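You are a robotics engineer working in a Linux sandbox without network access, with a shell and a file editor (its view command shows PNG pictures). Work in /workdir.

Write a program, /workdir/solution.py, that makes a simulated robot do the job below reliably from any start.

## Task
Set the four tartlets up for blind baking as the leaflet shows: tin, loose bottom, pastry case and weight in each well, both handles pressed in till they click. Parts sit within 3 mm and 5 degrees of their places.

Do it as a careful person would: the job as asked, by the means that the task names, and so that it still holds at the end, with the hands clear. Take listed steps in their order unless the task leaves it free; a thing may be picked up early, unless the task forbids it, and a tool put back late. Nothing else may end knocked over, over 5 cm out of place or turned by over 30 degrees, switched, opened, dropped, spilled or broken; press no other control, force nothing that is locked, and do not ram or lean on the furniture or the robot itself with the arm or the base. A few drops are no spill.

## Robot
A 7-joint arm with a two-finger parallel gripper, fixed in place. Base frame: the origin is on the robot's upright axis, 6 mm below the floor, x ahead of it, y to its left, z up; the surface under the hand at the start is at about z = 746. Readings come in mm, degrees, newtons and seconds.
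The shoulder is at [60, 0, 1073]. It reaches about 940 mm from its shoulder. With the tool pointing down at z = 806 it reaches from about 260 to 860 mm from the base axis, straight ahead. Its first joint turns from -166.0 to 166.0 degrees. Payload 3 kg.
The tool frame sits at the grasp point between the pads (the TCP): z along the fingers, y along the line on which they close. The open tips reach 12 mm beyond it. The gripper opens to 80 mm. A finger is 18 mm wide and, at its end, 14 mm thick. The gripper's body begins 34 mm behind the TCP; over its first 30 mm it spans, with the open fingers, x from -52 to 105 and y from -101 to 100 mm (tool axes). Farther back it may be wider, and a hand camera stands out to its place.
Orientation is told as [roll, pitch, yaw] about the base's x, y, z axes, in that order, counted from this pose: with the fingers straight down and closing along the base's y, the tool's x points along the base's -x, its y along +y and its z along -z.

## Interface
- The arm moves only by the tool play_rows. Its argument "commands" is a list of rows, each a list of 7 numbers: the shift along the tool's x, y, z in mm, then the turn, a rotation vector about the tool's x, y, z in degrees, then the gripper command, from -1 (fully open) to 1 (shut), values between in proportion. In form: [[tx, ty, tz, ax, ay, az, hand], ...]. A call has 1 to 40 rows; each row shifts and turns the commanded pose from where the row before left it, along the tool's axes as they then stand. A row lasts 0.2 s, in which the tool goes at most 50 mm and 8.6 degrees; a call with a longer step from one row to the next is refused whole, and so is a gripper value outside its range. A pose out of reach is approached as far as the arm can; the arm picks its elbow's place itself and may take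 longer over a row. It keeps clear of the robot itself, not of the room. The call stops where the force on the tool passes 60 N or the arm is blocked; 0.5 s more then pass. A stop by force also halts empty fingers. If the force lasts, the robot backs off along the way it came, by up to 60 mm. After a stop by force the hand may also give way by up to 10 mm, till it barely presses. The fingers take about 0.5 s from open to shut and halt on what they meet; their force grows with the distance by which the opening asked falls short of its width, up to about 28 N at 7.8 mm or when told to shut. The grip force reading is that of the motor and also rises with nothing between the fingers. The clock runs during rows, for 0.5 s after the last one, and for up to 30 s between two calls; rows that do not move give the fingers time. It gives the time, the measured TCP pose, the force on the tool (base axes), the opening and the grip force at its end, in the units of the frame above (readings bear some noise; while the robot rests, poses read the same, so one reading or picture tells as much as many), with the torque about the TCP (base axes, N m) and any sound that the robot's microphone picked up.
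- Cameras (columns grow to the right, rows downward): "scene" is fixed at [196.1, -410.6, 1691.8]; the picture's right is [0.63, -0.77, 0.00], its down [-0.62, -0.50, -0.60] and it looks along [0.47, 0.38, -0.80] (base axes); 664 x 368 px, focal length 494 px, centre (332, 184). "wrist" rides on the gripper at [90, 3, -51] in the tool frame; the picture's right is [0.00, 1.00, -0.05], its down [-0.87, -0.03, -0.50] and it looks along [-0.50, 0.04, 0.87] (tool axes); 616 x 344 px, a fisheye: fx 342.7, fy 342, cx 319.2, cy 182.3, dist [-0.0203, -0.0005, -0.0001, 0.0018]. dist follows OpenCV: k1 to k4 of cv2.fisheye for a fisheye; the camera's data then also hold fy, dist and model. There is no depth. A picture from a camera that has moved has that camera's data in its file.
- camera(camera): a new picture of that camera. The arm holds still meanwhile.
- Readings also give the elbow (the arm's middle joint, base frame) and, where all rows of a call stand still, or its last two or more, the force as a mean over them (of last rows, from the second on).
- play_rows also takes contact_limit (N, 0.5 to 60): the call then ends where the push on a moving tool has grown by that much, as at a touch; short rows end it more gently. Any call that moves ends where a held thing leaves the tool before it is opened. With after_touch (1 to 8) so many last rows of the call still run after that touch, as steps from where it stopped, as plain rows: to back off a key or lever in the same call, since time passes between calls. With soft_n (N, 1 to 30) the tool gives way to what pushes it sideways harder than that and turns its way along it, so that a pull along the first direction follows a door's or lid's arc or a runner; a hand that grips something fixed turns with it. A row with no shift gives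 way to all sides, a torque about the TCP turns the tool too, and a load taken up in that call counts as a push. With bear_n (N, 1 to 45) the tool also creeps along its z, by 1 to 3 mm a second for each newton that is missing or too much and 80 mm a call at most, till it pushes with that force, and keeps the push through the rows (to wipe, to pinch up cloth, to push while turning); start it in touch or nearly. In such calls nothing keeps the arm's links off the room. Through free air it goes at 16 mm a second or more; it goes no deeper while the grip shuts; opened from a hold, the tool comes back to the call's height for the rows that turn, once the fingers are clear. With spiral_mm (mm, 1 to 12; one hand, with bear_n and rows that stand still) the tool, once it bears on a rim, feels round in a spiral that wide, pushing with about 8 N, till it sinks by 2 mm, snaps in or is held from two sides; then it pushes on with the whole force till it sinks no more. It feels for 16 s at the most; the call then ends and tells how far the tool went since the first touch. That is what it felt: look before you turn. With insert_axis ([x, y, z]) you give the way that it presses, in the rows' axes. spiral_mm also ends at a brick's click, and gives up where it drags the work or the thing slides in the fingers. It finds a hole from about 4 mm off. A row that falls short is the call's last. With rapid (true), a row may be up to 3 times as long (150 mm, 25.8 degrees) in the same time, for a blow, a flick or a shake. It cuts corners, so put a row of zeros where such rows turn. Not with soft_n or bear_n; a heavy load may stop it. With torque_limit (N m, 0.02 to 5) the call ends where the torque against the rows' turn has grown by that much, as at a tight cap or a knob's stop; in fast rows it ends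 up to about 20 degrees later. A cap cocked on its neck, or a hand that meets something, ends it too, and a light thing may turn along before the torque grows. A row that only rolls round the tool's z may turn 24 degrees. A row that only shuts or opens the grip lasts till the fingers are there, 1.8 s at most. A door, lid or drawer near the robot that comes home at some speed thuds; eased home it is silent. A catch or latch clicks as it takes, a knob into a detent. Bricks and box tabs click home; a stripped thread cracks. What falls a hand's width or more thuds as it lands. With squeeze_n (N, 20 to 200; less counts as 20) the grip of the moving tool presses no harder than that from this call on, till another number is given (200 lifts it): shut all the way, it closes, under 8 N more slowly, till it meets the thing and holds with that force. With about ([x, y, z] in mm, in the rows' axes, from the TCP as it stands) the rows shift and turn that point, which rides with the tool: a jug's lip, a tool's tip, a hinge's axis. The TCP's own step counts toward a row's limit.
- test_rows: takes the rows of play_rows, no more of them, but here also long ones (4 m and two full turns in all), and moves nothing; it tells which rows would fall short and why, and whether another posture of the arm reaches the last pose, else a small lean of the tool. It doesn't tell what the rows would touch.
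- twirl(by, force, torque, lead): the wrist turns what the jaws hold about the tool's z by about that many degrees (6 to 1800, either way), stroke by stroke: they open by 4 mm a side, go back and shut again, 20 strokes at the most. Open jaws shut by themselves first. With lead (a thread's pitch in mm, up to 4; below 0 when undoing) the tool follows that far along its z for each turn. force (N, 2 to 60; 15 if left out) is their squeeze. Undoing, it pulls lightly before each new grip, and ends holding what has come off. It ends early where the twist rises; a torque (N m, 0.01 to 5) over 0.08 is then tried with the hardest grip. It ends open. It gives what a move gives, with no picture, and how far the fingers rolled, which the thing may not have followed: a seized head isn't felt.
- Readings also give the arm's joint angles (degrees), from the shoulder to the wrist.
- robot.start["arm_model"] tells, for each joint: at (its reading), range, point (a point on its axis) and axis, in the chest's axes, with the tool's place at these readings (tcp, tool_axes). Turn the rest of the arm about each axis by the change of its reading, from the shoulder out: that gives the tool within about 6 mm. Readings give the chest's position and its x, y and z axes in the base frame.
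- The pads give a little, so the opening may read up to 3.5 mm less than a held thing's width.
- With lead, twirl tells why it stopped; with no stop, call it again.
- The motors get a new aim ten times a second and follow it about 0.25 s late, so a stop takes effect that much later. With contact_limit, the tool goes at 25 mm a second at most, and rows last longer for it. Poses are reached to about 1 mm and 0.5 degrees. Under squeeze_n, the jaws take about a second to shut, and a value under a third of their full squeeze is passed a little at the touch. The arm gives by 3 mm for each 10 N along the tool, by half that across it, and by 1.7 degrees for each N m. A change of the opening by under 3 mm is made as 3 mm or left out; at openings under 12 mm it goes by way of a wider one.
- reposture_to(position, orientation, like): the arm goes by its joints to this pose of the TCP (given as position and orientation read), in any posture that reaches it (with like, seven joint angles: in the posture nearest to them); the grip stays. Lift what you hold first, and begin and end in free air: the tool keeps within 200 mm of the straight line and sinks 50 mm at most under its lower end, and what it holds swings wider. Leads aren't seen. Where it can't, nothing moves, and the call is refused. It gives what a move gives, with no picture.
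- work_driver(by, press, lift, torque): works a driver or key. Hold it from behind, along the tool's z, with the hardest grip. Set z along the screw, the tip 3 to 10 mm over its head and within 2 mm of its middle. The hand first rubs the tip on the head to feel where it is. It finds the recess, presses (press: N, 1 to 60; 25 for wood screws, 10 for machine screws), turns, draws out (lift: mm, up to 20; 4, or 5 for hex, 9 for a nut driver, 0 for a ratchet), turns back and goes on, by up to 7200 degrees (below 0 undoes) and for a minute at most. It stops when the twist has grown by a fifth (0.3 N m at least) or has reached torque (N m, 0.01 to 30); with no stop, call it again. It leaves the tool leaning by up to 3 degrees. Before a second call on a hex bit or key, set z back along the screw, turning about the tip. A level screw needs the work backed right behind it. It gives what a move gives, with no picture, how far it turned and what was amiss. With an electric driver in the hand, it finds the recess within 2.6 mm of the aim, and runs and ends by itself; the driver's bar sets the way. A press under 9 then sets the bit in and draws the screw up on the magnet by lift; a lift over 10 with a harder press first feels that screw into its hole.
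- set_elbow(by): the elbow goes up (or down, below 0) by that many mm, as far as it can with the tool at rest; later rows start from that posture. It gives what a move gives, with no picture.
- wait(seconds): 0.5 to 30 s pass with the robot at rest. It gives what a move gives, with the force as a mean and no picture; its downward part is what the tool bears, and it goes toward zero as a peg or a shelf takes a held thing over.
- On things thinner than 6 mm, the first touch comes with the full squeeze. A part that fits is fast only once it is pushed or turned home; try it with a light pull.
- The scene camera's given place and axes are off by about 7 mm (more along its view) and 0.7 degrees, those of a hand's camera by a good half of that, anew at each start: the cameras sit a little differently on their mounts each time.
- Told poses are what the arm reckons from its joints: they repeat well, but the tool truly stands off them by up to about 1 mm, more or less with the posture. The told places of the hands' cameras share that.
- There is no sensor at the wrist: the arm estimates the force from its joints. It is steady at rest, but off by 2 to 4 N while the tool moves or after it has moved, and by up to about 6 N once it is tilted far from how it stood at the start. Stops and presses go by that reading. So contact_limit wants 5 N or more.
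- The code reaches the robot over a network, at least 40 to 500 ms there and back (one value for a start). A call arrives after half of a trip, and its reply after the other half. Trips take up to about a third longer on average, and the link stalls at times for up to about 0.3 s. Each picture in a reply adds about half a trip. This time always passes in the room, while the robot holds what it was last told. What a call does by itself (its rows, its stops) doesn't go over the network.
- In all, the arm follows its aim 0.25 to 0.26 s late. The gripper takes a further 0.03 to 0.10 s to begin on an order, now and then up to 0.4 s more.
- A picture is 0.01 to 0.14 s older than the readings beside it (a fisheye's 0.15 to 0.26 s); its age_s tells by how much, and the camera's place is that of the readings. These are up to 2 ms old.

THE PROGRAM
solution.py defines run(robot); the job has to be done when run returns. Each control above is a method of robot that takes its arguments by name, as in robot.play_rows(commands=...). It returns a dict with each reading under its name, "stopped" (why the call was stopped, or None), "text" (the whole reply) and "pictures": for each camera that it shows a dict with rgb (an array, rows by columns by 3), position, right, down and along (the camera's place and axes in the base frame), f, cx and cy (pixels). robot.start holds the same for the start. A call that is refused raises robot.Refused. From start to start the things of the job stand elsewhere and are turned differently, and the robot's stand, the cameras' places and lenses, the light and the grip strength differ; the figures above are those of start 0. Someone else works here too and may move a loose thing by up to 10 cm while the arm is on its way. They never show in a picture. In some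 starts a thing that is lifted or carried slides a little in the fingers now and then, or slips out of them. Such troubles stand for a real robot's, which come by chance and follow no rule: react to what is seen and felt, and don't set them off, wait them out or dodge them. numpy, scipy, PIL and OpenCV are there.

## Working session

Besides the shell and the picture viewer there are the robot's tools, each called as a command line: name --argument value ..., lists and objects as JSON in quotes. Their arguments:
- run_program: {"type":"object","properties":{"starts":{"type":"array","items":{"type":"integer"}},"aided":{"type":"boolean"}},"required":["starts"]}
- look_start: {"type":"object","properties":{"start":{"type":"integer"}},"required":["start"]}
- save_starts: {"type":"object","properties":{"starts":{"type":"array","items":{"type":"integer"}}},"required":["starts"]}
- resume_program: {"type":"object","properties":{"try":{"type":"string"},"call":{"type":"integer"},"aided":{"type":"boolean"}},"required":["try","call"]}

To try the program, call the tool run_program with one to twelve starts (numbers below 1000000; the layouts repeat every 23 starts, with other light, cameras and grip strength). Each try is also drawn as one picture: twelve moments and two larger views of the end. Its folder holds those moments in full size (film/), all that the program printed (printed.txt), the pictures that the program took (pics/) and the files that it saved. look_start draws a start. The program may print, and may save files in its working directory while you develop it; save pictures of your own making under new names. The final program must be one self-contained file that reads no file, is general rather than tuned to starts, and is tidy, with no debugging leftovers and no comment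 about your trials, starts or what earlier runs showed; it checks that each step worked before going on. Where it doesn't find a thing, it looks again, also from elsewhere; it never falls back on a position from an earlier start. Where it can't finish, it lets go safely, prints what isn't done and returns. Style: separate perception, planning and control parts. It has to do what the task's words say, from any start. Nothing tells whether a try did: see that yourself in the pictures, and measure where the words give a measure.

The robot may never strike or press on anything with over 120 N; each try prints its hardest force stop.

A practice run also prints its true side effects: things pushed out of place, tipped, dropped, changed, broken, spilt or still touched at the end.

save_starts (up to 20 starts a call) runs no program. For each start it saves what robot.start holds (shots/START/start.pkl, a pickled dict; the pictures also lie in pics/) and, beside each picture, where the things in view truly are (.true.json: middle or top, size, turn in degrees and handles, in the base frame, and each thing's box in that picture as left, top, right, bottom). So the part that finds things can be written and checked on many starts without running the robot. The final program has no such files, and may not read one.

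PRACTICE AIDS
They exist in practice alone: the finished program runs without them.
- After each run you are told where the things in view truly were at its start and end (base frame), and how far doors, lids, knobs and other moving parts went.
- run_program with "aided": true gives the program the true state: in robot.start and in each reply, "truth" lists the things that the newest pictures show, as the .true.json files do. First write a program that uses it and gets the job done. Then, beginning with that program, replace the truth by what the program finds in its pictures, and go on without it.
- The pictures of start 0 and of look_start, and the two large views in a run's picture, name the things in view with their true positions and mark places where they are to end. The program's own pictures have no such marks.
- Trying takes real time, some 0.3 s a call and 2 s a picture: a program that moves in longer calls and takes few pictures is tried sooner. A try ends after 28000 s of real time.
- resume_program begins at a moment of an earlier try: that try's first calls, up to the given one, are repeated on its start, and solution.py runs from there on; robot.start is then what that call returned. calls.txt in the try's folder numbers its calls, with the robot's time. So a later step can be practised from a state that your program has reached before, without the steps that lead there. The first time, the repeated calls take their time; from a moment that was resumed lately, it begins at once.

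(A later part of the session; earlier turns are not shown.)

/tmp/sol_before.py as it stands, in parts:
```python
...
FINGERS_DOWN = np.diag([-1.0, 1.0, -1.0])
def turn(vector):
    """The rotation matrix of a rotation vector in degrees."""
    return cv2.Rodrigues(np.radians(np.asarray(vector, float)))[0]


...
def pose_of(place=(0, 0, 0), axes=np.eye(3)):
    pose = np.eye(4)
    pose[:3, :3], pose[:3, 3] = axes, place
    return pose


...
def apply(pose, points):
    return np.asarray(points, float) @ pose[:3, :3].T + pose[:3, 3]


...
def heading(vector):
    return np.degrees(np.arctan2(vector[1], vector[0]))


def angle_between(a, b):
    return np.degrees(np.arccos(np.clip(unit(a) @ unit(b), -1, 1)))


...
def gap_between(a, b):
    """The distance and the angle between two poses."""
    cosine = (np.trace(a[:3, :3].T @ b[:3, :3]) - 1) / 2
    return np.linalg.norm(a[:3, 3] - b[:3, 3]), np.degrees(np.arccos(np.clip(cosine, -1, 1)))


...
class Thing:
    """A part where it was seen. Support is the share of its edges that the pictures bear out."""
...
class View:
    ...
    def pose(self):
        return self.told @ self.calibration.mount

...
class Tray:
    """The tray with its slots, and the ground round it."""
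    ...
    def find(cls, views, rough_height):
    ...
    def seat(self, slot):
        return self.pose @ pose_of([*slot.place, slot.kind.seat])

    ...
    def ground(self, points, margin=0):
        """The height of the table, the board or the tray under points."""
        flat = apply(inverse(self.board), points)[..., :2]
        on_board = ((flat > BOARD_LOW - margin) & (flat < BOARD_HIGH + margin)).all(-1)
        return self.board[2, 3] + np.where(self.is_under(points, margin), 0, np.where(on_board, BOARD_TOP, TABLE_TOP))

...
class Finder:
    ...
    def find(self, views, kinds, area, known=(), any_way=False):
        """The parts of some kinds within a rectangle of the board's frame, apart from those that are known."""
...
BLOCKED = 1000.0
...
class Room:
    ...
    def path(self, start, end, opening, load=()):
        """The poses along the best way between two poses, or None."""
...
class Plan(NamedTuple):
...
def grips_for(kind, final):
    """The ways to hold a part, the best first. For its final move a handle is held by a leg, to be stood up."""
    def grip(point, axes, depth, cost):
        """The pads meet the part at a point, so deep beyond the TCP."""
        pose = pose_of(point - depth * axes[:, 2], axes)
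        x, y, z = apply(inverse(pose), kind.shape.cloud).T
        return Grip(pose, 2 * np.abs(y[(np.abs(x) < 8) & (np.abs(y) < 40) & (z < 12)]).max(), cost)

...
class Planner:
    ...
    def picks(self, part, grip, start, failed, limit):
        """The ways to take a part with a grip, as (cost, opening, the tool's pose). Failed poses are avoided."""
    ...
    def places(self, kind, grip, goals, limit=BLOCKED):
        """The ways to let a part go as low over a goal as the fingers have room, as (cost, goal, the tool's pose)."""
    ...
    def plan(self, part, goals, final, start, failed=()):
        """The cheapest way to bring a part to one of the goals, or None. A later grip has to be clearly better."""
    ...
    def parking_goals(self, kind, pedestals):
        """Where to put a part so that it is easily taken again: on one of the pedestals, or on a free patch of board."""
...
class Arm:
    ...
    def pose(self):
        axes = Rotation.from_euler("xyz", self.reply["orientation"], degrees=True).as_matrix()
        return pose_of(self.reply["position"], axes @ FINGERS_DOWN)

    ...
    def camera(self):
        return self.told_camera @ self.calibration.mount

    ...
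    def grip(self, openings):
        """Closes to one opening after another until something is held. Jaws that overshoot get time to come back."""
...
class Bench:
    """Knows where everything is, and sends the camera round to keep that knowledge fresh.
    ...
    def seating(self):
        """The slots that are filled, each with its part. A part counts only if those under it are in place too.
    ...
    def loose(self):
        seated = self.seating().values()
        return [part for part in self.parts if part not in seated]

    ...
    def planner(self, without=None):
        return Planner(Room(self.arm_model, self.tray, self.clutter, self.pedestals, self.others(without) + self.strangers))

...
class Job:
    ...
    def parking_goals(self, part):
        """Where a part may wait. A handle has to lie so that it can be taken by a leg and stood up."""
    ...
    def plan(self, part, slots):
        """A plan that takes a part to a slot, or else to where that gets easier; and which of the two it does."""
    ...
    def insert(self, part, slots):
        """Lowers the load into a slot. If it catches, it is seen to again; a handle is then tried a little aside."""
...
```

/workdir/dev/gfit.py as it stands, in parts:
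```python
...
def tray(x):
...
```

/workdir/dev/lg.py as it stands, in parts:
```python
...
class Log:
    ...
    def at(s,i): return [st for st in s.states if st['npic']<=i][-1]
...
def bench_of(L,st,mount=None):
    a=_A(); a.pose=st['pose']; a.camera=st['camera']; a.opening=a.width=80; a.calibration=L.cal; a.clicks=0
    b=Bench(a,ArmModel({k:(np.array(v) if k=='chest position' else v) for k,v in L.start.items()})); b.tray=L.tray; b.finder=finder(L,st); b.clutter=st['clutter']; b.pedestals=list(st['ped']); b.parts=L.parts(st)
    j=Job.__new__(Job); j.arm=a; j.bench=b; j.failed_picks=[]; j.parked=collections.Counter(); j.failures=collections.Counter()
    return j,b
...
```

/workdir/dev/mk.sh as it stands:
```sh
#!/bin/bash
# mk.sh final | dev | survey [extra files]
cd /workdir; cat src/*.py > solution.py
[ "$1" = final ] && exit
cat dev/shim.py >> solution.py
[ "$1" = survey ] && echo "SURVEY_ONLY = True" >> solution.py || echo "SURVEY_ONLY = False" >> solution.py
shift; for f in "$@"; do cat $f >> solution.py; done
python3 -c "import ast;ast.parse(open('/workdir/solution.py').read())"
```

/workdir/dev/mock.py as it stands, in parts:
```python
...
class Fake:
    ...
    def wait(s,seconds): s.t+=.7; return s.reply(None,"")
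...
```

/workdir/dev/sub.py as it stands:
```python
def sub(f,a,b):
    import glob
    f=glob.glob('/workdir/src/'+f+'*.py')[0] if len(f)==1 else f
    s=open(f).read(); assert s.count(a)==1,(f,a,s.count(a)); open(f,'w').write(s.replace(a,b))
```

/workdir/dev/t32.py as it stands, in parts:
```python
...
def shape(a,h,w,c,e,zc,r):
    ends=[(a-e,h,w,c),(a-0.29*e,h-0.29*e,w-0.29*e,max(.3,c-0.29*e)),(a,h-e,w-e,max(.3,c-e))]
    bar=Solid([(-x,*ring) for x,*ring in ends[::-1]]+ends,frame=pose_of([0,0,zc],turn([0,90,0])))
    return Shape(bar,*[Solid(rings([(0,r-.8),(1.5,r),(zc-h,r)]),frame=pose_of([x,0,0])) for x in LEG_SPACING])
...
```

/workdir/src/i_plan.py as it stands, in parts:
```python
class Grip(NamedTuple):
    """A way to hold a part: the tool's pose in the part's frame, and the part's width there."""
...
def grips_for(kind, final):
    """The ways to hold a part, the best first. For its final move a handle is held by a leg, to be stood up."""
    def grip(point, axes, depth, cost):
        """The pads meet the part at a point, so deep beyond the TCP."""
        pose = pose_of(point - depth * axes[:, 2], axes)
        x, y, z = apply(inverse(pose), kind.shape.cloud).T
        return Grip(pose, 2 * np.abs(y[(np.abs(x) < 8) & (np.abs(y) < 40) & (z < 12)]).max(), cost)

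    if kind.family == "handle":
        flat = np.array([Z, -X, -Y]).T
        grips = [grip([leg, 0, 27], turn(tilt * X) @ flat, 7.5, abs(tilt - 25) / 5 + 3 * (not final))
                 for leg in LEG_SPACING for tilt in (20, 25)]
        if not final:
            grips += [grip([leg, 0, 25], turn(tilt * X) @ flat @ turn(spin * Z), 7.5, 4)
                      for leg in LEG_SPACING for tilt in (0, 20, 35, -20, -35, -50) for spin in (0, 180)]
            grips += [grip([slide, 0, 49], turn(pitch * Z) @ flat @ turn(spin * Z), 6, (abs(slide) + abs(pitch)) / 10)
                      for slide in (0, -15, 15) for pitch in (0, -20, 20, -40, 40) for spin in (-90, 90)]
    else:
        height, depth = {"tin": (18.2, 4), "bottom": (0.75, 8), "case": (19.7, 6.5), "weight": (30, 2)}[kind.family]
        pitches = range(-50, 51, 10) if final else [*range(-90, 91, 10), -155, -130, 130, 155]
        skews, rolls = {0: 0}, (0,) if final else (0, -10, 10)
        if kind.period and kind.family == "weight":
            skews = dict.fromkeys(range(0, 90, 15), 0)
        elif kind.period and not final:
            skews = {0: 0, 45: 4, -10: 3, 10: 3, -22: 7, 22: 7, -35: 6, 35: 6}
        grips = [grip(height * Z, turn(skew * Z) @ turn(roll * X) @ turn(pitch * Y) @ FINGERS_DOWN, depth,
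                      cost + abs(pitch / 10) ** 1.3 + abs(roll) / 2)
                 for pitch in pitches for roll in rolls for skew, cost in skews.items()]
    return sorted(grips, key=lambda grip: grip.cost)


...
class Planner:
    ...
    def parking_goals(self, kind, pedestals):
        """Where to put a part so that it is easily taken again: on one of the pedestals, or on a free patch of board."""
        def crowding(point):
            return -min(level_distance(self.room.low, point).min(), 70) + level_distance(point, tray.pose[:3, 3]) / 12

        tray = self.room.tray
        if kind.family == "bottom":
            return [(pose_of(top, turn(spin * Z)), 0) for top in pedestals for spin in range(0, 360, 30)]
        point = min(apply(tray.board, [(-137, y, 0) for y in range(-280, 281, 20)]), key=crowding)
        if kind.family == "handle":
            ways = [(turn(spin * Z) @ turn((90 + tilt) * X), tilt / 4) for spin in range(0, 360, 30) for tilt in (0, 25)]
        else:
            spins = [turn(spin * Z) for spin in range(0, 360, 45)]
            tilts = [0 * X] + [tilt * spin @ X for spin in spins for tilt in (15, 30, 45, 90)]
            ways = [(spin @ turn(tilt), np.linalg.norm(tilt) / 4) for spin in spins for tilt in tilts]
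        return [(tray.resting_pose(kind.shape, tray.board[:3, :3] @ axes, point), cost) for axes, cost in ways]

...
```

```bash
cd /workdir/dev && cat > t60.py <<'EOF'
# t60.py FAMILY N SEED: drops a part near the tray onto a height map and sees whether the planner can retrieve it
from lg import *
fam,N,seed=sys.argv[1],int(sys.argv[2]),int(sys.argv[3]); only=[int(a) for a in sys.argv[4:]]
L=Log('025_start185'); st=[s for s in L.states if s['tag'].startswith('plan') and s['tag'].endswith(fam)][-1]
j,b=bench_of(L,st); T=b.tray.pose
part=[p for p in b.loose() if p.kind.family==fam][0]
def dense(shape):
    c=shape.cloud; return c
def hmap():
    H=np.zeros((800,1000)); gx,gy=np.mgrid[-500:300,-500:500]
    H[:]=(b.tray.ground(apply(T,np.stack([gx,gy,0*gx],-1).reshape(-1,3)))-T[2,3]).reshape(H.shape)
    low=apply(inverse(T),b.planner(part).room.low); G=np.full(H.shape,-99.); np.maximum.at(G,tuple(np.int32(low[:,:2].round()+500).T),low[:,2])
    return np.maximum(H,ndimage.grey_closing(G,7))
H=hmap()
def com(k): return np.array([0,0,10.5]) if k.family=='weight' else np.array([0,0,43]) if k.family=='handle' else k.shape.middle*[1,1,.8]
def settle(k,R,xy,rng):
    c=k.shape.cloud-com(k)
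    def h(R,xy):
        p=c@R.T; return (ndimage.map_coordinates(H,(p[:,:2]+xy+500).T,order=1)-p[:,2]).max()
    e=h(R,xy)
    for i in range(1500):
        s=3 if i<1000 else 1; R2=turn(rng.normal(size=3)*s*[1,1,.3])@R; x2=xy+rng.normal(size=2)*.2*s; e2=h(R2,x2)
        if e2<e-.02: R,xy,e=R2,x2,e2
    return T@pose_of(np.array([*xy,e])-R@com(k),R)
bad=0
for n in only or range(N):
    rng=np.random.default_rng([seed,n])
    xy=rng.uniform([-90,-150],[70,150]); part.pose=settle(part.kind,Rotation.random(random_state=rng).as_matrix(),xy,rng)
    j.parked.clear(); j.failures.clear(); out=[]; t=time.time()
    slots=[s for s in b.tray.slots if s.kind is part.kind and b.seating().get(s,part) is part]
    for k in range(5):
        p=inverse(T)@part.pose; d=f"{apply(p,part.kind.shape.middle).round()} t{angle_between(p[:3,2],Z):.0f} h{heading(p[:3,2]):.0f}"
        try: pl,direct=j.plan(part,slots)
        except Setback: out.append(d+' NOPLAN'); bad+=1; break
        out.append(d+f" {'D' if direct else 'P'} c{pl.cost:.0f} w{pl.grip.width:.0f}")
        if direct: break
        c,goal,tool=min(b.planner(part).places(part.kind,pl.grip,j.parking_goals(part)),key=lambda x:x[0]+gap_between(pl.pick,x[2])[1]/200)
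        g=inverse(T)@goal; out[-1]+=f" ->t{angle_between(g[:3,2],Z):.0f}"; part.pose=goal if fam=='bottom' else settle(part.kind,g[:3,:3],apply(g,com(part.kind))[:2],rng)
    else: out.append('LOOP'); bad+=1
    print(n,part.kind.name,' | '.join(out),'%.0fs'%(time.time()-t),flush=True)
print('bad',bad)
EOF
OMP_NUM_THREADS=1 timeout 500 python3 t60.py weight 24 1
```

```text
0 round weight [-10. 130.   8.] t119 h-112 NOPLAN 4s
1 round weight [-34.  26.  57.] t45 h-3 D c4 w17 0s
2 round weight [ -4. -10.  21.] t77 h43 NOPLAN 15s
3 round weight [ -96. -109.   14.] t12 h-172 D c5 w17 1s
4 round weight [-28.  99.  18.] t0 h-126 D c1 w17 0s
5 round weight [-27. 124.  12.] t103 h-106 P c50 w17 ->t90 | [-140.   -0.   14.] t77 h1 P c19 w17 ->t30 | [-138.   -1.   11.] t0 h102 D c3 w17 12s
6 round weight [-69. 132.   8.] t119 h169 NOPLAN 2s
7 round weight [-34.  30.  54.] t54 h-86 D c5 w17 1s
8 round weight [ -2. 136.  14.] t77 h89 D c12 w17 1s
9 round weight [ 3.  6. 18.] t0 h-26 D c9 w17 5s
10 round weight [ 46. -94.  15.] t119 h-55 NOPLAN 3s
11 round weight [-86.   2.  11.] t133 h159 NOPLAN 6s
12 round weight [ 9.  7. 21.] t77 h97 NOPLAN 21s
13 round weight [ 64. 133.  14.] t77 h25 P c28 w17 ->t45 | [-138.   -9.   11.] t0 h24 D c3 w17 3s
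14 round weight [ 1. 80. 15.] t119 h-161 NOPLAN 6s
15 round weight [59. 36. 36.] t119 h-106 P c58 w36 ->t90 | [-136.   -0.   14.] t77 h178 D c28 w17 10s
16 round weight [-62.  42.  38.] t113 h-104 P c51 w18 ->t30 | [-138.    2.   11.] t0 h-126 D c2 w17 10s
17 round weight [ 11. -46.  24.] t76 h0 NOPLAN 9s
18 round weight [-98.   6.  14.] t77 h-113 D c17 w17 5s
19 round weight [-18. 106.  21.] t77 h133 D c13 w17 1s
20 round weight [  5. -80.  18.] t0 h-47 D c2 w17 1s
21 round weight [ 41. -15.  39.] t127 h33 NOPLAN 7s
22 round weight [-46. 122.  11.] t180 h17 NOPLAN 3s
23 round weight [16. 86. 24.] t34 h116 D c2 w17 0s
bad 10
```

```bash
cd /workdir && python3 - <<'EOF'
import sys; sys.path.insert(0,'/workdir/dev')
from sub import sub
sub('i','''        return Grip(pose, 2 * np.abs(y[(np.abs(x) < 8) & (np.abs(y) < 40) & (z < 12)]).max(), cost)

''','''        return Grip(pose, 2 * np.abs(y[(np.abs(x) < 8) & (np.abs(y) < 40) & (z < 12)]).max(), cost)

    def across(height, depth, skews):
        """Grips across the part's axis at a height; skews gives the cost of each turn about that axis."""
        pitches = range(-50, 51, 10) if final else [*range(-90, 91, 10), -155, -130, -110, 110, 130, 155]
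        return [grip(height * Z, turn(skew * Z) @ turn(roll * X) @ turn(pitch * Y) @ FINGERS_DOWN, depth,
                     cost + abs(pitch / 10) ** 1.3 + abs(roll) / 2)
                for pitch in pitches for roll in ((0,) if final else (0, -10, 10)) for skew, cost in skews.items()]

''')
s=open('src/i_plan.py').read()
a=s.index('    else:\n        height, depth = {"tin"'); b=s.index('    return sorted(grips, key')
s=s[:a]+'''    elif kind.family == "weight":
        grips = across(30, 2, dict.fromkeys(range(0, kind.period or 1, 15), 0))
        if not final:
            grips += across(11, 8, {0: 6, 45: 10} if kind.period else {0: 6})
    else:
        height, depth = {"tin": (18.2, 4), "bottom": (0.75, 8), "case": (19.7, 6.5)}[kind.family]
        askew = {45: 4, -10: 3, 10: 3, -22: 7, 22: 7, -35: 6, 35: 6} if kind.period and not final else {}
        grips = across(height, depth, {0: 0, **askew})
'''+s[b:]
s=s.replace('''    """The ways to hold a part, the best first. For its final move a handle is held by a leg, to be stood up."""''','''    """The ways to hold a part, the best first. For its final move a handle is held by a leg and a weight by its knob."""''')
open('src/i_plan.py','w').write(s)
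EOF
dev/mk.sh final; cd dev; OMP_NUM_THREADS=1 timeout 560 python3 t60.py weight 24 1
```

```text
0 round weight [-10. 130.   8.] t119 h-112 P c52 w40 ->t90 | [-134.   -3.   14.] t77 h-89 D c17 w17 11s
1 round weight [-34.  26.  57.] t45 h-3 D c4 w17 0s
2 round weight [ -4. -10.  21.] t77 h43 NOPLAN 30s
3 round weight [ -96. -109.   14.] t12 h-172 D c5 w17 0s
4 round weight [-28.  99.  18.] t0 h-126 D c1 w17 0s
5 round weight [-27. 124.  12.] t103 h-106 P c46 w40 ->t90 | [-137.   -1.   14.] t77 h-44 P c18 w18 ->t15 | [-137.    1.   11.] t0 h169 D c2 w17 17s
6 round weight [-69. 132.   8.] t119 h169 P c51 w40 ->t90 | [-135.   -1.   14.] t77 h177 D c28 w17 11s
7 round weight [-34.  30.  54.] t54 h-86 D c5 w17 1s
8 round weight [ -2. 136.  14.] t77 h89 D c12 w17 1s
9 round weight [ 3.  6. 18.] t0 h-26 D c9 w17 5s
10 round weight [ 46. -94.  15.] t119 h-55 P c55 w40 ->t45 | [-137.   -1.   11.] t0 h116 D c3 w17 11s
11 round weight [-86.   2.  11.] t133 h159 P c66 w40 ->t90 | [-134.    1.   14.] t77 h-136 D c18 w17 19s
12 round weight [ 9.  7. 21.] t77 h97 P c39 w40 ->t30 | [-132.    2.   11.] t0 h63 D c2 w17 42s
13 round weight [ 64. 133.  14.] t77 h25 P c28 w17 ->t45 | [-138.   -9.   11.] t0 h24 D c3 w17 4s
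14 round weight [ 1. 80. 15.] t119 h-161 P c54 w40 ->t90 | [-137.    1.   14.] t77 h179 D c29 w17 17s
15 round weight [59. 36. 36.] t119 h-106 P c47 w17 ->t90 | [-137.    1.   14.] t77 h-133 D c17 w17 14s
16 round weight [-62.  42.  38.] t113 h-104 P c49 w40 ->t45 | [-140.    3.   11.] t0 h99 D c3 w17 19s
17 round weight [ 11. -46.  24.] t76 h0 P c29 w40 ->t30 | [-139.    3.   11.] t0 h105 D c3 w17 14s
18 round weight [-98.   6.  14.] t77 h-113 D c17 w17 6s
19 round weight [-18. 106.  21.] t77 h133 D c13 w17 1s
20 round weight [  5. -80.  18.] t0 h-47 D c2 w17 1s
21 round weight [ 41. -15.  39.] t127 h33 P c50 w40 ->t90 | [-139.   -1.   14.] t77 h51 P c13 w17 ->t15 | [-137.   -1.   11.] t0 h-10 D c2 w17 15s
22 round weight [-46. 122.  11.] t180 h17 NOPLAN 8s
23 round weight [16. 86. 24.] t34 h116 D c2 w17 0s
bad 2
```

```bash
cd /workdir; grep -n "BLOCKED =" -B3 -A12 src/*.py | head -40; cd dev; (OMP_NUM_THREADS=1 timeout 560 python3 t60.py case 20 1 > /tmp/case.txt &) ; OMP_NUM_THREADS=1 timeout 560 python3 t60.py tin 20 1 > /tmp/tin.txt; sleep 5; cat /tmp/tin.txt /tmp/case.txt
```

```text
src/g_arm.py-4-# Planning
src/g_arm.py-5-# ======================================================================================================
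src/g_arm.py-6-
src/g_arm.py:7:BLOCKED = 1000.0
src/g_arm.py-8-
src/g_arm.py-9-
src/g_arm.py-10-def shortage(room, least, ample):
src/g_arm.py-11-    """The cost of having only so much room: 0 where it is ample, 1 at the least, BLOCKED below that."""
src/g_arm.py-12-    return BLOCKED + least - room if room < least else max(0.0, (ample - room) / (ample - least)) ** 2
src/g_arm.py-13-
src/g_arm.py-14-
src/g_arm.py-15-class ArmModel:
src/g_arm.py-16-    """Tells where the arm's links lie for a pose of the tool, with the elbow up."""
src/g_arm.py-17-
src/g_arm.py-18-    def __init__(self, start):
src/g_arm.py-19-        model = start["arm_model"]
0 round tin [-11. 140.   3.] t0 h-12 D c2 w58 0s
1 round tin [-38.  35.  19.] t26 h91 D c10 w58 3s
2 round tin [-21. -17.  12.] t6 h34 D c3 w58 1s
3 round tin [ -81. -116.    7.] t11 h-131 D c2 w58 0s
4 round tin [-30. 103.   9.] t0 h-12 D c2 w58 0s
5 round tin [-23. 127.  12.] t160 h-106 NOPLAN 4s
6 round tin [-68. 132.   6.] t9 h93 D c2 w58 0s
7 round tin [-38.  42.  19.] t15 h-93 D c8 w58 2s
8 round tin [ -1. 127.   7.] t10 h90 D c2 w58 0s
9 round tin [-7.  5. 20.] t31 h-47 D c2 w58 1s
10 round tin [ 39. -99.   9.] t180 h178 NOPLAN 4s
11 round tin [-89.  -5.   8.] t170 h-0 NOPLAN 5s
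12 round tin [12. -1. 27.] t80 h86 P c20 w58 ->t15 | [-135.   -0.    3.] t0 h155 D c1 w58 8s
13 round tin [ 64. 123.   7.] t12 h90 D c6 w58 1s
14 round tin [ 0. 84. 19.] t160 h-129 NOPLAN 5s
15 round tin [71. 40. 18.] t145 h-179 P c64 w58 ->t90 | [-128.    3.    3.] t0 h-52 D c1 w58 4s
16 round tin [-71.  55.  21.] t150 h-28 NOPLAN 6s
17 round tin [ 15. -61.  21.] t154 h42 NOPLAN 5s
18 round tin [-94.  12.   7.] t11 h179 D c4 w58 0s
19 round tin [ -1. 108.   9.] t0 h80 D c4 w58 1s
bad 6
0 round case [ -9. 133.  16.] t75 h-103 P c20 w52 ->t15 | [-139.   -0.    4.] t0 h-68 D c3 w52 8s
1 round case [-39.  32.  24.] t36 h87 D c8 w52 3s
2 round case [-14. -14.  21.] t38 h43 D c15 w52 5s
3 round case [ -83. -116.    7.] t10 h-137 D c4 w52 1s
4 round case [-31. 108.  10.] t0 h31 D c4 w52 1s
5 round case [-23. 126.  13.] t158 h-103 NOPLAN 4s
6 round case [-67. 129.  16.] t75 h169 D c20 w52 4s
7 round case [-39.  38.  24.] t7 h-146 D c3 w52 1s
8 round case [ -6. 128.   7.] t11 h90 D c4 w52 1s
9 round case [ 5.  1. 23.] t75 h-56 P c29 w52 ->t15 | [-138.    0.    4.] t0 h89 D c3 w52 12s
10 round case [ 39. -97.  10.] t180 h79 NOPLAN 5s
11 round case [-93.  -4.   8.] t170 h0 NOPLAN 7s
```

```bash
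cd /workdir/dev && sed -e '/^bad=0/,$d' t60.py > t61.py && cat >> t61.py <<'EOF'
n=only[0]; rng=np.random.default_rng([seed,n])
xy=rng.uniform([-90,-150],[70,150]); part.pose=settle(part.kind,Rotation.random(random_state=rng).as_matrix(),xy,rng)
P=b.planner(part); goals=j.parking_goals(part)
for g in grips_for(part.kind,False):
    pitch=angle_between(g.pose[:3,2],-Z)
    if pitch<105 or abs(g.pose[2,1])>.01: continue
    pk=list(P.picks(part,g,b.arm.pose,[],BLOCKED)); pl=list(P.places(part.kind,g,goals))
    print('pitch %.0f w%.0f cost %.0f'%(pitch,g.width,g.cost),'camz %.1f'%g.pose[2,0],'picks',len(pk),min([round(x[0]) for x in pk],default=None),'places',len(pl),min([round(x[0]) for x in pl],default=None))
EOF
OMP_NUM_THREADS=1 python3 t61.py weight 1 1 22; OMP_NUM_THREADS=1 python3 t61.py tin 1 1 10; cat /tmp/case.txt | tail -9
```

```text
pitch 110 w17 cost 23 camz -0.9 picks 0 None places 3 23
pitch 110 w17 cost 23 camz 0.9 picks 0 None places 5 23
pitch 130 w36 cost 28 camz -0.8 picks 0 None places 0 None
pitch 130 w36 cost 28 camz 0.8 picks 0 None places 1 24
pitch 110 w40 cost 29 camz -0.9 picks 0 None places 3 25
pitch 110 w40 cost 29 camz 0.9 picks 0 None places 1 23
pitch 130 w40 cost 34 camz -0.8 picks 5 35 places 0 None
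pitch 130 w40 cost 34 camz 0.8 picks 0 None places 1 35
pitch 155 w40 cost 35 camz -0.4 picks 0 None places 0 None
pitch 155 w40 cost 35 camz 0.4 picks 0 None places 0 None
pitch 155 w40 cost 41 camz -0.4 picks 9 42 places 0 None
pitch 155 w40 cost 41 camz 0.4 picks 3 43 places 0 None
pitch 110 w58 cost 23 camz -0.9 picks 0 None places 3 23
pitch 110 w58 cost 23 camz 0.9 picks 0 None places 5 23
pitch 130 w58 cost 28 camz -0.8 picks 0 None places 0 None
pitch 130 w58 cost 28 camz 0.8 picks 0 None places 5 23
pitch 155 w58 cost 35 camz -0.4 picks 0 None places 0 None
pitch 155 w58 cost 35 camz 0.4 picks 0 None places 0 None
12 round case [ 9.  2. 24.] t82 h81 NOPLAN 17s
13 round case [ 63. 129.  16.] t75 h23 P c30 w52 ->t45 | [-134.   -6.    4.] t0 h-139 D c3 w52 4s
14 round case [ 4. 85. 10.] t180 h86 NOPLAN 9s
15 round case [75. 38. 19.] t136 h-178 P c55 w52 ->t90 | [-135.    1.   16.] t75 h-128 D c16 w52 9s
16 round case [-58.  47.  47.] t128 h-98 P c41 w52 ->t45 | [-137.    2.    4.] t0 h-13 D c3 w52 5s
17 round case [ 17. -61.  24.] t141 h46 NOPLAN 8s
18 round case [-95.  15.   7.] t11 h179 D c4 w52 1s
19 round case [ -3. 109.  10.] t1 h87 D c4 w52 1s
bad 6
```

```bash
cd /workdir && python3 - <<'EOF'
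import sys; sys.path.insert(0,'/workdir/dev')
from sub import sub
s=open('src/i_plan.py').read()
a=s.index('    elif kind.family == "weight":\n        grips = across'); b=s.index('    return sorted(grips, key')
s=s[:a]+'''    else:
        height, depth = {"tin": (18.2, 4), "bottom": (0.75, 8), "case": (19.7, 6.5), "weight": (30, 2)}[kind.family]
        skews = {0: 0, 45: 4, -10: 3, 10: 3, -22: 7, 22: 7, -35: 6, 35: 6} if kind.period and not final else {0: 0}
        knob_skews = dict.fromkeys(range(0, kind.period or 1, 15), 0)
        grips = across(height, depth, knob_skews if kind.family == "weight" else skews)
        if not final and kind.family != "bottom":
            # A part that has tipped over may only be within reach near its foot.
            grips += across(*((11, 8) if kind.family == "weight" else (7, 7)), {0: 10})
'''+s[b:]
s=s.replace("for tilt in (15, 30, 45, 90)]","for tilt in (15, 30, 45, 90, 105)]")
open('src/i_plan.py','w').write(s)
EOF
dev/mk.sh final; cd dev; (OMP_NUM_THREADS=1 timeout 500 python3 t60.py case 20 1 5 10 11 12 14 17 > /tmp/case.txt &) ; OMP_NUM_THREADS=1 timeout 300 python3 t60.py tin 20 1 5 10 11 14 16 17; OMP_NUM_THREADS=1 timeout 200 python3 t60.py weight 20 1 0 22; cat /tmp/case.txt
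```

```text
5 round tin [-23. 127.  12.] t160 h-106 P c70 w55 ->t105 | [-132.   -5.    3.] t0 h162 D c1 w58 8s
10 round tin [ 39. -99.   9.] t180 h178 P c70 w55 ->t105 | [-133.   -7.    3.] t0 h-56 D c1 w58 9s
11 round tin [-89.  -5.   8.] t170 h-0 P c76 w55 ->t105 | [-144.   -5.    3.] t0 h31 D c2 w58 11s
14 round tin [ 0. 84. 19.] t160 h-129 P c74 w55 ->t105 | [-143.   -3.    3.] t0 h-32 D c2 w58 10s
16 round tin [-71.  55.  21.] t150 h-28 P c60 w55 ->t90 | [-138.    3.    3.] t0 h54 D c1 w58 11s
17 round tin [ 15. -61.  21.] t154 h42 P c66 w55 ->t105 | [-141.   -4.    3.] t0 h120 D c2 w58 9s
bad 0
0 round weight [-10. 130.   8.] t119 h-112 P c56 w40 ->t90 | [-134.   -3.   14.] t77 h-89 D c17 w17 12s
22 round weight [-46. 122.  11.] t180 h17 P c70 w40 ->t105 | [-134.   -1.    8.] t119 h88 P c54 w40 ->t90 | [-140.   -3.   14.] t77 h94 D c14 w17 17s
bad 0
5 round case [-23. 126.  13.] t158 h-103 P c66 w52 ->t105 | [-135.   -0.   16.] t75 h93 D c9 w52 9s
10 round case [ 39. -97.  10.] t180 h79 P c74 w50 ->t105 | [-137.    1.   16.] t75 h-44 P c16 w52 ->t15 | [-137.    1.    4.] t0 h-179 D c3 w52 17s
11 round case [-93.  -4.   8.] t170 h0 P c86 w48 ->t105 | [-138.    1.   16.] t75 h-92 D c10 w52 15s
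12 round case [ 9.  2. 24.] t82 h81 P c40 w56 ->t30 | [-137.   -6.    4.] t0 h94 D c3 w52 30s
```

```bash
cd /workdir/dev && cat /tmp/case.txt | tail -3; python3 - <<'EOF'
from lg import *
L=Log('025_start185')
def plain(x):
    if isinstance(x,dict): return {k:plain(v) for k,v in x.items()}
    if isinstance(x,(list,tuple)): return [plain(v) for v in x]
    return x.tolist() if hasattr(x,'tolist') else x
open('x60.py','w').write(f'''
_MODEL={plain(L.start['arm_model'])!r}
class _Proxy:
    def __init__(s,r):
        s.r=r; s.start={{'arm_model':_MODEL,**r.wait(seconds=0.5)}}; s.start['pictures']=r.camera(camera='wrist')['pictures']
    def __getattr__(s,k): return getattr(s.r,k)
_add=Bench.add_found
def _first(b,views,point=None):
    Bench.add_found=_add
    b.parts=[Thing(s.kind,b.tray.seat(s),1) for s in b.tray.slots if s.kind.family!='handle' and not (s.kind.family=='weight' and s.place==(39,39))]
    _add(b,views)
Bench.add_found=_first
_tf=Tray.find.__func__
def _find(cls,v,h):
    t=_tf(cls,v,h); print('TRAY',t.forms,t.support); return cls(t.pose,['round','square','square','round'],1)
Tray.find=classmethod(_find)
_cal=Tray.calibrate
def _calibrate(t,views,h=None):
    global fit_pose
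    f=fit_pose; hid=[Thing(s.kind,t.seat(s),1) for s in t.slots if s.kind.family in('tin','case')]
    fit_pose=lambda *a:f(*a,hid)
    _cal(t,views,h); fit_pose=f
Tray.calibrate=_calibrate
_run2=run
def run(robot): _run2(_Proxy(robot))
''')
EOF
cd ..; dev/mk.sh dev dev/x60.py
```

```text
11 round case [-93.  -4.   8.] t170 h0 P c86 w48 ->t105 | [-138.    1.   16.] t75 h-92 D c10 w52 15s
12 round case [ 9.  2. 24.] t82 h81 P c40 w56 ->t30 | [-137.   -6.    4.] t0 h94 D c3 w52 30s
14 round case [ 4. 85. 10.] t180 h86 P c99 w52 ->t105 | [-138.   -0.   16.] t75 h139 D c18 w52 22s
```

resume_program --try "028_start208" --call 596

```text
start 208: the program ran to its end; ended at 1217 s after 269 calls; force stops 0; side effects: none; picture: runs/029_start208/film.png
truly, at the start (base frame, mm): round tartlet tin middle [675.0, 267.0, 764.0], turned -105.0 degrees; round tin bottom middle [694.0, 335.0, 767.0], turned 86.0 degrees; round pastry case middle [768.0, 258.0, 765.0], turned -174.0 degrees; round pie weight middle [596.0, -183.0, 773.0], turned -10.0 degrees; square tartlet tin middle [703.0, -114.0, 764.0], turned 167.0 degrees; square tin bottom middle [679.0, 424.0, 767.0], turned 131.0 degrees; square pastry case middle [822.0, -84.0, 765.0], turned 105.0 degrees; square pie weight middle [740.0, -178.0, 773.0], turned -41.0 degrees; square tartlet tin middle [773.0, 340.0, 764.0], turned 38.0 degrees; square tin bottom middle [601.0, 236.0, 767.0], turned 104.0 degrees; square pastry case middle [810.0, -280.0, 765.0], turned -83.0 degrees; square pie weight middle [602.0, -41.0, 773.0], turned 59.0 degrees; round tartlet tin middle [823.0, -202.0, 764.0], turned 43.0 degrees; round tin bottom middle [599.0, 326.0, 767.0], turned 117.0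 degrees; round pastry case middle [752.0, 445.0, 765.0], turned 127.0 degrees; round pie weight middle [744.0, -256.0, 773.0], turned -95.0 degrees
truly, at the end (base frame, mm): round tartlet tin middle [761.0, 119.0, 771.0], turned -100.0 degrees; round pastry case middle [761.0, 118.0, 775.0], turned -170.0 degrees; round pie weight middle [688.0, 34.0, 786.0], turned -6.0 degrees; square tartlet tin middle [766.0, 40.0, 771.0], turned -176.0 degrees; square pastry case middle [766.0, 40.0, 775.0], turned 94.0 degrees; square pie weight middle [765.0, 40.0, 786.0], turned 4.0 degrees; square tartlet tin middle [682.0, 113.0, 771.0], turned 95.0 degrees; square pastry case middle [682.0, 113.0, 775.0], turned -86.0 degrees; square pie weight middle [683.0, 113.0, 786.0], turned 94.0 degrees; round tartlet tin middle [688.0, 36.0, 771.0], turned 45.0 degrees; round pastry case middle [688.0, 36.0, 775.0], turned -176.0 degrees; round pie weight middle [761.0, 118.0, 786.0], turned 24.0 degrees; rack handle middle [718.0, 176.0, 790.0], turned 94.0 degrees; rack handle middle [732.0, -23.0, 790.0], turned -86.0 degrees; tartlet rack middle [725.0, 76.0, 764.0], turned -86.0 degrees; tartlet board middle [690.0, 74.0, 755.0], turned -86.0 degrees
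63 pics cpu 51 [] Done.
```

```bash
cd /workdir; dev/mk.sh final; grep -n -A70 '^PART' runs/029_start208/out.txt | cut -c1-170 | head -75
```

```text
92:PART <round weight [ -11.7 -119.3   10.4] tilt 134.0 yaw -81.4 s1.26>
93-  plan PARK cost 55.2 w39.9 o55 pick [  -9.7 -121.3   20.5] lean 48 tw -119
94-    t984 n16 [   1.6 -171.7  122.1] lean 28 tw -79 e0.4/0.5 F[-0.3, 0.7, 1.1] w55.0 g0.0  q[-10,46,-4,75,26,77,50] el9  
95-    pic 30
96-    t987 n7 [   0.7 -125.2   64.3] lean 48 tw -119 e0.7/0.4 F[1.3, 2.3, 1.4] w55.0 g0.1  q[-15,48,1,87,52,66,69] el2  
97-    pic 31
98-  refit [30, 31] <round weight [ -11.7 -119.3   10.4] tilt 134.0 yaw -81.4 s1.26> -> <round weight [ -11.4 -119.2   11.3] tilt 133.2 yaw -81.1 s1.39>  
99-    t990 n1 [  -3.  -123.3   45.6] lean 47 tw -119 e0.5/0.4 F[0.8, 1.6, 2.1] w55.0 g0.0 feel   
100-    t992 n1 [  -9.9 -121.    20.8] lean 47 tw -119 e0.9/0.3 F[1.0, 1.0, 2.6] w55.0 g0.1 feel   
101-    t993 n1 [  -9.9 -121.    20.8] lean 47 tw -119 e0.0/0.1 F[0.9, 1.0, 2.7] w38.9 g21.6    
102-    t994 n4 [  -0.9 -125.3   58.1] lean 47 tw -119 e0.6/0.1 F[-0.5, 2.6, -0.2] w38.9 g21.7    
103-    t997 n10 [-136.4    6.2   61.2] lean 0 tw -90 e0.8/0.1 F[1.1, 0.6, -0.2] w38.9 g22.1  q[21,23,-12,130,10,27,86] el30  
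104-    pic 32
105-  inhand 32 <round weight [-136.5   -0.    52.9] tilt 90.2 yaw 17.5 s0.95> (array([-0.1,  0.1, -0.1]), array([-0.6,  0. ,  0.3])) 
106-    t1000 n1 [-137.2    6.3   39.3] lean 0 tw -90 e1.4/0.3 F[-1.0, 0.0, 0.7] w38.9 g22.2 feel   
107-    t1001 n1 [-137.2    6.3   37.2] lean 1 tw -89 e0.7/0.7 F[-0.9, -0.4, -0.4] w38.9 g22.1 feel   
108-    t1003 n7 [-137.     6.4   21.8] lean 0 tw -89 e0.2/0.3 F[-0.6, 2.3, 0.2] w38.9 g21.9 feel   
109-    t1004 n1 [-137.     6.4   21.8] lean 0 tw -89 e0.0/0.0 F[-0.5, 2.1, 0.5] w44.7 g0.0    
110-    t1005 n2 [-137.3    6.    66.5] lean 0 tw -89 e0.6/0.0 F[0.3, 1.7, -0.2] w44.7 g0.1    
111-    pic 33
112-  refit [33] <round weight [-137.     0.    13.4] tilt 90.0 yaw -45.0 s1.39> -> None  [ 0.  -0.7 14.3  1. ]
113-REVIEW [-137.     0.    13.4] ()
114-    t1011 n19 [-114.2   -7.9  131.2] lean 11 tw 50 e0.6/0.2 F[0.2, 1.8, -1.7] w44.7 g0.1  q[-1,20,8,117,-1,53,-46] el14  
115-    pic 34
116-    t1014 n7 [-139.9    3.   135.6] lean 3 tw -1 e0.4/0.3 F[1.3, 1.5, 0.1] w44.7 g0.0  q[6,12,1,130,-3,39,8] el1  
117-    pic 35
118-    t1018 n8 [-109.8   10.9  130. ] lean 16 tw -52 e0.5/0.4 F[0.4, 0.5, -1.2] w44.7 g0.0  q[13,23,-5,111,-1,60,57] el10  
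119-    pic 36
120-  refit [36, 34, 35] <round weight [-137.     0.    13.4] tilt 90.0 yaw -45.0 s1.39> -> None  [-0.2 -0.5 12.9  2.9]
121-    t1023 n14 [-122.6  -47.1  219.5] lean 11 tw 51 e0.6/0.3 F[-0.2, 0.8, 0.3] w44.7 g0.0  q[-2,11,5,115,0,64,-51] el5  
122-    pic 37
123-    t1027 n7 [-184.2    2.4  223.6] lean 3 tw -1 e0.7/0.4 F[1.4, 0.9, 0.1] w44.7 g0.0  q[2,-3,6,135,-2,49,7] el2  
124-    pic 38
125-    t1030 n8 [-119.    51.1  217.1] lean 16 tw -53 e0.9/0.5 F[0.3, 1.1, -1.6] w44.7 g0.1  q[7,15,6,109,-3,71,63] el8  
126-    pic 39
127-  FIND [37, 38, 39] ['round weight'] []
128-  FIND [37, 38, 39] ['round weight'] ['<round weight [-144.     6.    14.4] tilt 73.1 yaw -10.8 s1.01>', '<round weight [ 4.6 39.2 24.4] tilt 59.6 yaw -3.4 s0.60>']
129:PART <round weight [-144.     6.    14.4] tilt 73.1 yaw -10.8 s1.01>
130-  plan direct cost 12.1 w16.6 o32 pick [-146.7   -7.1   19.1] lean 53 tw -99
131-    t1038 n5 [-113.7  -38.1  127.3] lean 28 tw -59 e1.2/0.2 F[0.7, 2.5, 0.6] w31.7 g0.0  q[-7,25,5,110,20,65,40] el11  
132-    pic 40
133-    t1041 n8 [-148.2   -7.1   64. ] lean 54 tw -99 e1.1/0.5 F[-0.4, 2.3, 1.7] w31.7 g0.0  q[-19,27,13,128,70,51,28] el27  
134-    pic 41
135-  refit [40, 41] <round weight [-144.     6.    14.4] tilt 73.1 yaw -10.8 s1.01> -> <round weight [-143.8    6.5   16.3] tilt 73.2 yaw -10.5 s0.95>  
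136-    t1044 n1 [-148.5   -5.9   45.4] lean 53 tw -99 e0.9/0.3 F[0.8, 1.3, 3.6] w31.7 g0.0 feel   
137-    t1045 n1 [-146.1   -6.4   21.1] lean 53 tw -99 e0.4/0.3 F[1.6, 2.1, 1.2] w31.7 g0.0 feel   
138-    t1046 n1 [-146.2   -6.4   21.1] lean 53 tw -99 e0.1/0.0 F[1.1, 2.0, 1.4] w16.0 g22.2    
139-    t1048 n4 [-148.5   -6.    59.3] lean 53 tw -99 e0.3/0.0 F[1.1, 1.9, 0.2] w16.0 g22.4    
140-    t1052 n15 [39.3 40.5 64.7] lean 20 tw -60 e0.8/0.2 F[1.5, 1.7, -1.8] w16.0 g22.1  q[29,46,-19,93,-8,36,78] el56  
141-    pic 42
142-  inhand 42 <round weight [39.3 39.  50.7] tilt 0.3 yaw -60.0 s0.81> (array([-0.4, -0.1,  0. ]), array([-0. ,  0. ,  0.1])) 
143-  tray True [0.3 0.3] 0.1
144-    t1054 n1 [39.  40.2 55.9] lean 20 tw -60 e0.8/0.4 F[-0.8, 0.5, -0.6] w16.0 g21.8 feel   
145-    t1056 n7 [38.5 40.8 41.4] lean 20 tw -60 e0.9/0.3 F[0.5, 2.2, 0.4] w16.0 g21.6 feel   
146-    t1057 n1 [38.5 40.9 41.3] lean 20 tw -60 e0.1/0.0 F[0.6, 2.0, 0.8] w25.8 g0.0    
147-    t1058 n2 [38.5 40.7 85.7] lean 20 tw -60 e0.8/0.0 F[0.6, 0.4, -0.9] w25.8 g0.0    
148-    pic 43
149-  refit [43] <round weight [39.3 39.4 24.3] tilt 0.0 yaw -59.9 s0.95> -> <round weight [40.5 38.  24.3] tilt 0.0 yaw -59.8 s1.02>  
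150:PART <handle [-223.3 -191.6   -6.8] tilt 75.0 yaw 98.3 s1.05>
151-  plan PARK cost 22.7 w5.9 o21 pick [-220.3 -226.3    0.9] lean 5 tw 8
152-    t1064 n12 [-175.  -217.1  105.3] lean 28 tw -32 e0.8/0.4 F[-0.6, 2.7, -1.7] w21.0 g0.0  q[-8,28,-9,108,6,71,5] el21  
153-    pic 44
154-    t1068 n7 [-220.5 -225.2   45.8] lean 5 tw 9 e0.1/0.4 F[0.7, 0.3, 0.6] w21.0 g0.1  q[-11,20,-7,136,-3,26,-28] el15  
155-    pic 45
156-  refit [44, 45] <handle [-223.3 -191.6   -6.8] tilt 75.0 yaw 98.3 s1.05> -> <handle [-223.2 -192.    -5.8] tilt 74.8 yaw 98.6 s0.96>  
157-    t1070 n1 [-219.8 -226.7   27.4] lean 5 tw 8 e1.0/0.1 F[0.2, 0.4, 0.0] w21.0 g0.1 feel   
158-    t1072 n1 [-220.5 -227.     1.9] lean 5 tw 9 e0.5/0.3 F[-0.7, 1.9, -1.2] w21.0 g0.1 feel   
159-    t1073 n1 [-220.6 -226.9    1.7] lean 5 tw 9 e0.3/0.5 F[-0.7, 1.1, -0.5] w6.9 g22.0    
160-    t1074 n5 [-221.  -224.2   51.6] lean 5 tw 9 e0.7/0.0 F[0.5, 2.2, -1.8] w6.9 g22.0  q[-10,19,-7,137,-4,26,-26] el15  
161-    t1081 n24 [-105.6   15.6   48.5] lean 20 tw 120 e1.6/0.5 F[1.2, 0.7, -0.1] w6.9 g21.7  q[7,27,2,125,-47,25,-71] el11  
162-    pic 46
163-  inhand 46 <handle [-136.1   -0.6   38.6] tilt 89.8 yaw -149.0 s0.97> (array([-0.8, -0.1,  0.4]), array([ 3.4, -0.1,  0.2])) 
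164-    t1084 n1 [-105.4   16.2   26.8] lean 20 tw 120 e0.6/0.2 F[0.3, 1.5, 0.0] w6.9 g22.2 feel   
165-    t1086 n7 [-105.4   16.5   12. ] lean 20 tw 120 e1.0/0.1 F[-0.5, 1.3, 0.1] w6.9 g22.1 feel   
166-    t1088 n1 [-105.5   16.5   11.9] lean 20 tw 120 e0.1/0.5 F[-0.2, 1.0, 0.2] w14.9 g0.0    
```

```bash
cd /workdir && dev/mk.sh final && md5sum solution.py && awk 'length>125{print FILENAME": "FNR": "length}' solution.py; sed -n '/^def grips_for/,/^def release_opening/p' solution.py; grep -n "#" solution.py | grep -v "=====" | cut -c1-150; cd dev && OMP_NUM_THREADS=1 timeout 400 python3 mock.py 0.002 73 | tail -8
```

```text
1dda1f0b6d47e5b528b7c60430361aaa  solution.py
solution.py: 1640: 126
def grips_for(kind, final):
    """The ways to hold a part, the best first. For its final move a handle is held by a leg and a weight by its knob."""
    def grip(point, axes, depth, cost):
        """The pads meet the part at a point, so deep beyond the TCP."""
        pose = pose_of(point - depth * axes[:, 2], axes)
        x, y, z = apply(inverse(pose), kind.shape.cloud).T
        return Grip(pose, 2 * np.abs(y[(np.abs(x) < 8) & (np.abs(y) < 40) & (z < 12)]).max(), cost)

    def across(height, depth, skews):
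        """Grips across the part's axis at a height; skews gives the cost of each turn about that axis."""
        pitches = range(-50, 51, 10) if final else [*range(-90, 91, 10), -155, -130, -110, 110, 130, 155]
        return [grip(height * Z, turn(skew * Z) @ turn(roll * X) @ turn(pitch * Y) @ FINGERS_DOWN, depth,
                     cost + abs(pitch / 10) ** 1.3 + abs(roll) / 2)
                for pitch in pitches for roll in ((0,) if final else (0, -10, 10)) for skew, cost in skews.items()]

    if kind.family == "handle":
        flat = np.array([Z, -X, -Y]).T
        grips = [grip([leg, 0, 27], turn(tilt * X) @ flat, 7.5, abs(tilt - 25) / 5 + 3 * (not final))
                 for leg in LEG_SPACING for tilt in (20, 25)]
        if not final:
            grips += [grip([leg, 0, 25], turn(tilt * X) @ flat @ turn(spin * Z), 7.5, 4)
                      for leg in LEG_SPACING for tilt in (0, 20, 35, -20, -35, -50) for spin in (0, 180)]
            grips += [grip([slide, 0, 49], turn(pitch * Z) @ flat @ turn(spin * Z), 6, (abs(slide) + abs(pitch)) / 10)
                      for slide in (0, -15, 15) for pitch in (0, -20, 20, -40, 40) for spin in (-90, 90)]
    else:
        height, depth = {"tin": (18.2, 4), "bottom": (0.75, 8), "case": (19.7, 6.5), "weight": (30, 2)}[kind.family]
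        skews = {0: 0, 45: 4, -10: 3, 10: 3, -22: 7, 22: 7, -35: 6, 35: 6} if kind.period and not final else {0: 0}
        knob_skews = dict.fromkeys(range(0, kind.period or 1, 15), 0)
        grips = across(height, depth, knob_skews if kind.family == "weight" else skews)
        if not final and kind.family != "bottom":
            # A part that has tipped over may only be within reach near its foot.
            grips += across(*((11, 8) if kind.family == "weight" else (7, 7)), {0: 10})
    return sorted(grips, key=lambda grip: grip.cost)


def release_opening(width):
22:# Geometry
213:# The things of the job and the hand
215:# The tray's frame has its origin in the middle of the tray's top, with x pointing to the leaflet.
216:# The board's frame is that of the tray where it stands at first.
317:# Perception
577:    # Bounds on redness and yellowness (against the tray's grey), brightness and the edges within a part's face.
785:# Planning
834:            side = forward + max(0.0, 0.6 - bend / 50) * outward  # A wrist that straightens doesn't flip over.
1003:            # A part that has tipped over may only be within reach near its foot.
1132:# Control
1288:# The job
1307:    # ---- what is known
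1356:    # ---- going and looking
1428:    # ---- finding things
1493:    # ---- checking things
1613:            # Square parts go first, as their grip needs more room.
1630:    # ---- choosing how
1662:    # ---- moving parts
1805:    # ---- pulling and pressing
1858:    # ---- getting out of trouble
   !slide round weight
   handle [-232.  204.   -8.] PARK 60.1 (lean 2 tw 175) spare 15 1.6s
   handle [-137.    0.    1.] direct 51.0 (lean 25 tw 30) spare 15 1.4s
   handle [-158. -299.   -0.] PARK 74.2 (lean 2 tw 115) spare 15 1.4s
   handle [-137.    0.    1.] direct 68.1 (lean 25 tw 30) spare 15 1.1s
   !slide handle
Done.
   sim 646 calls 273 cpu 65
```

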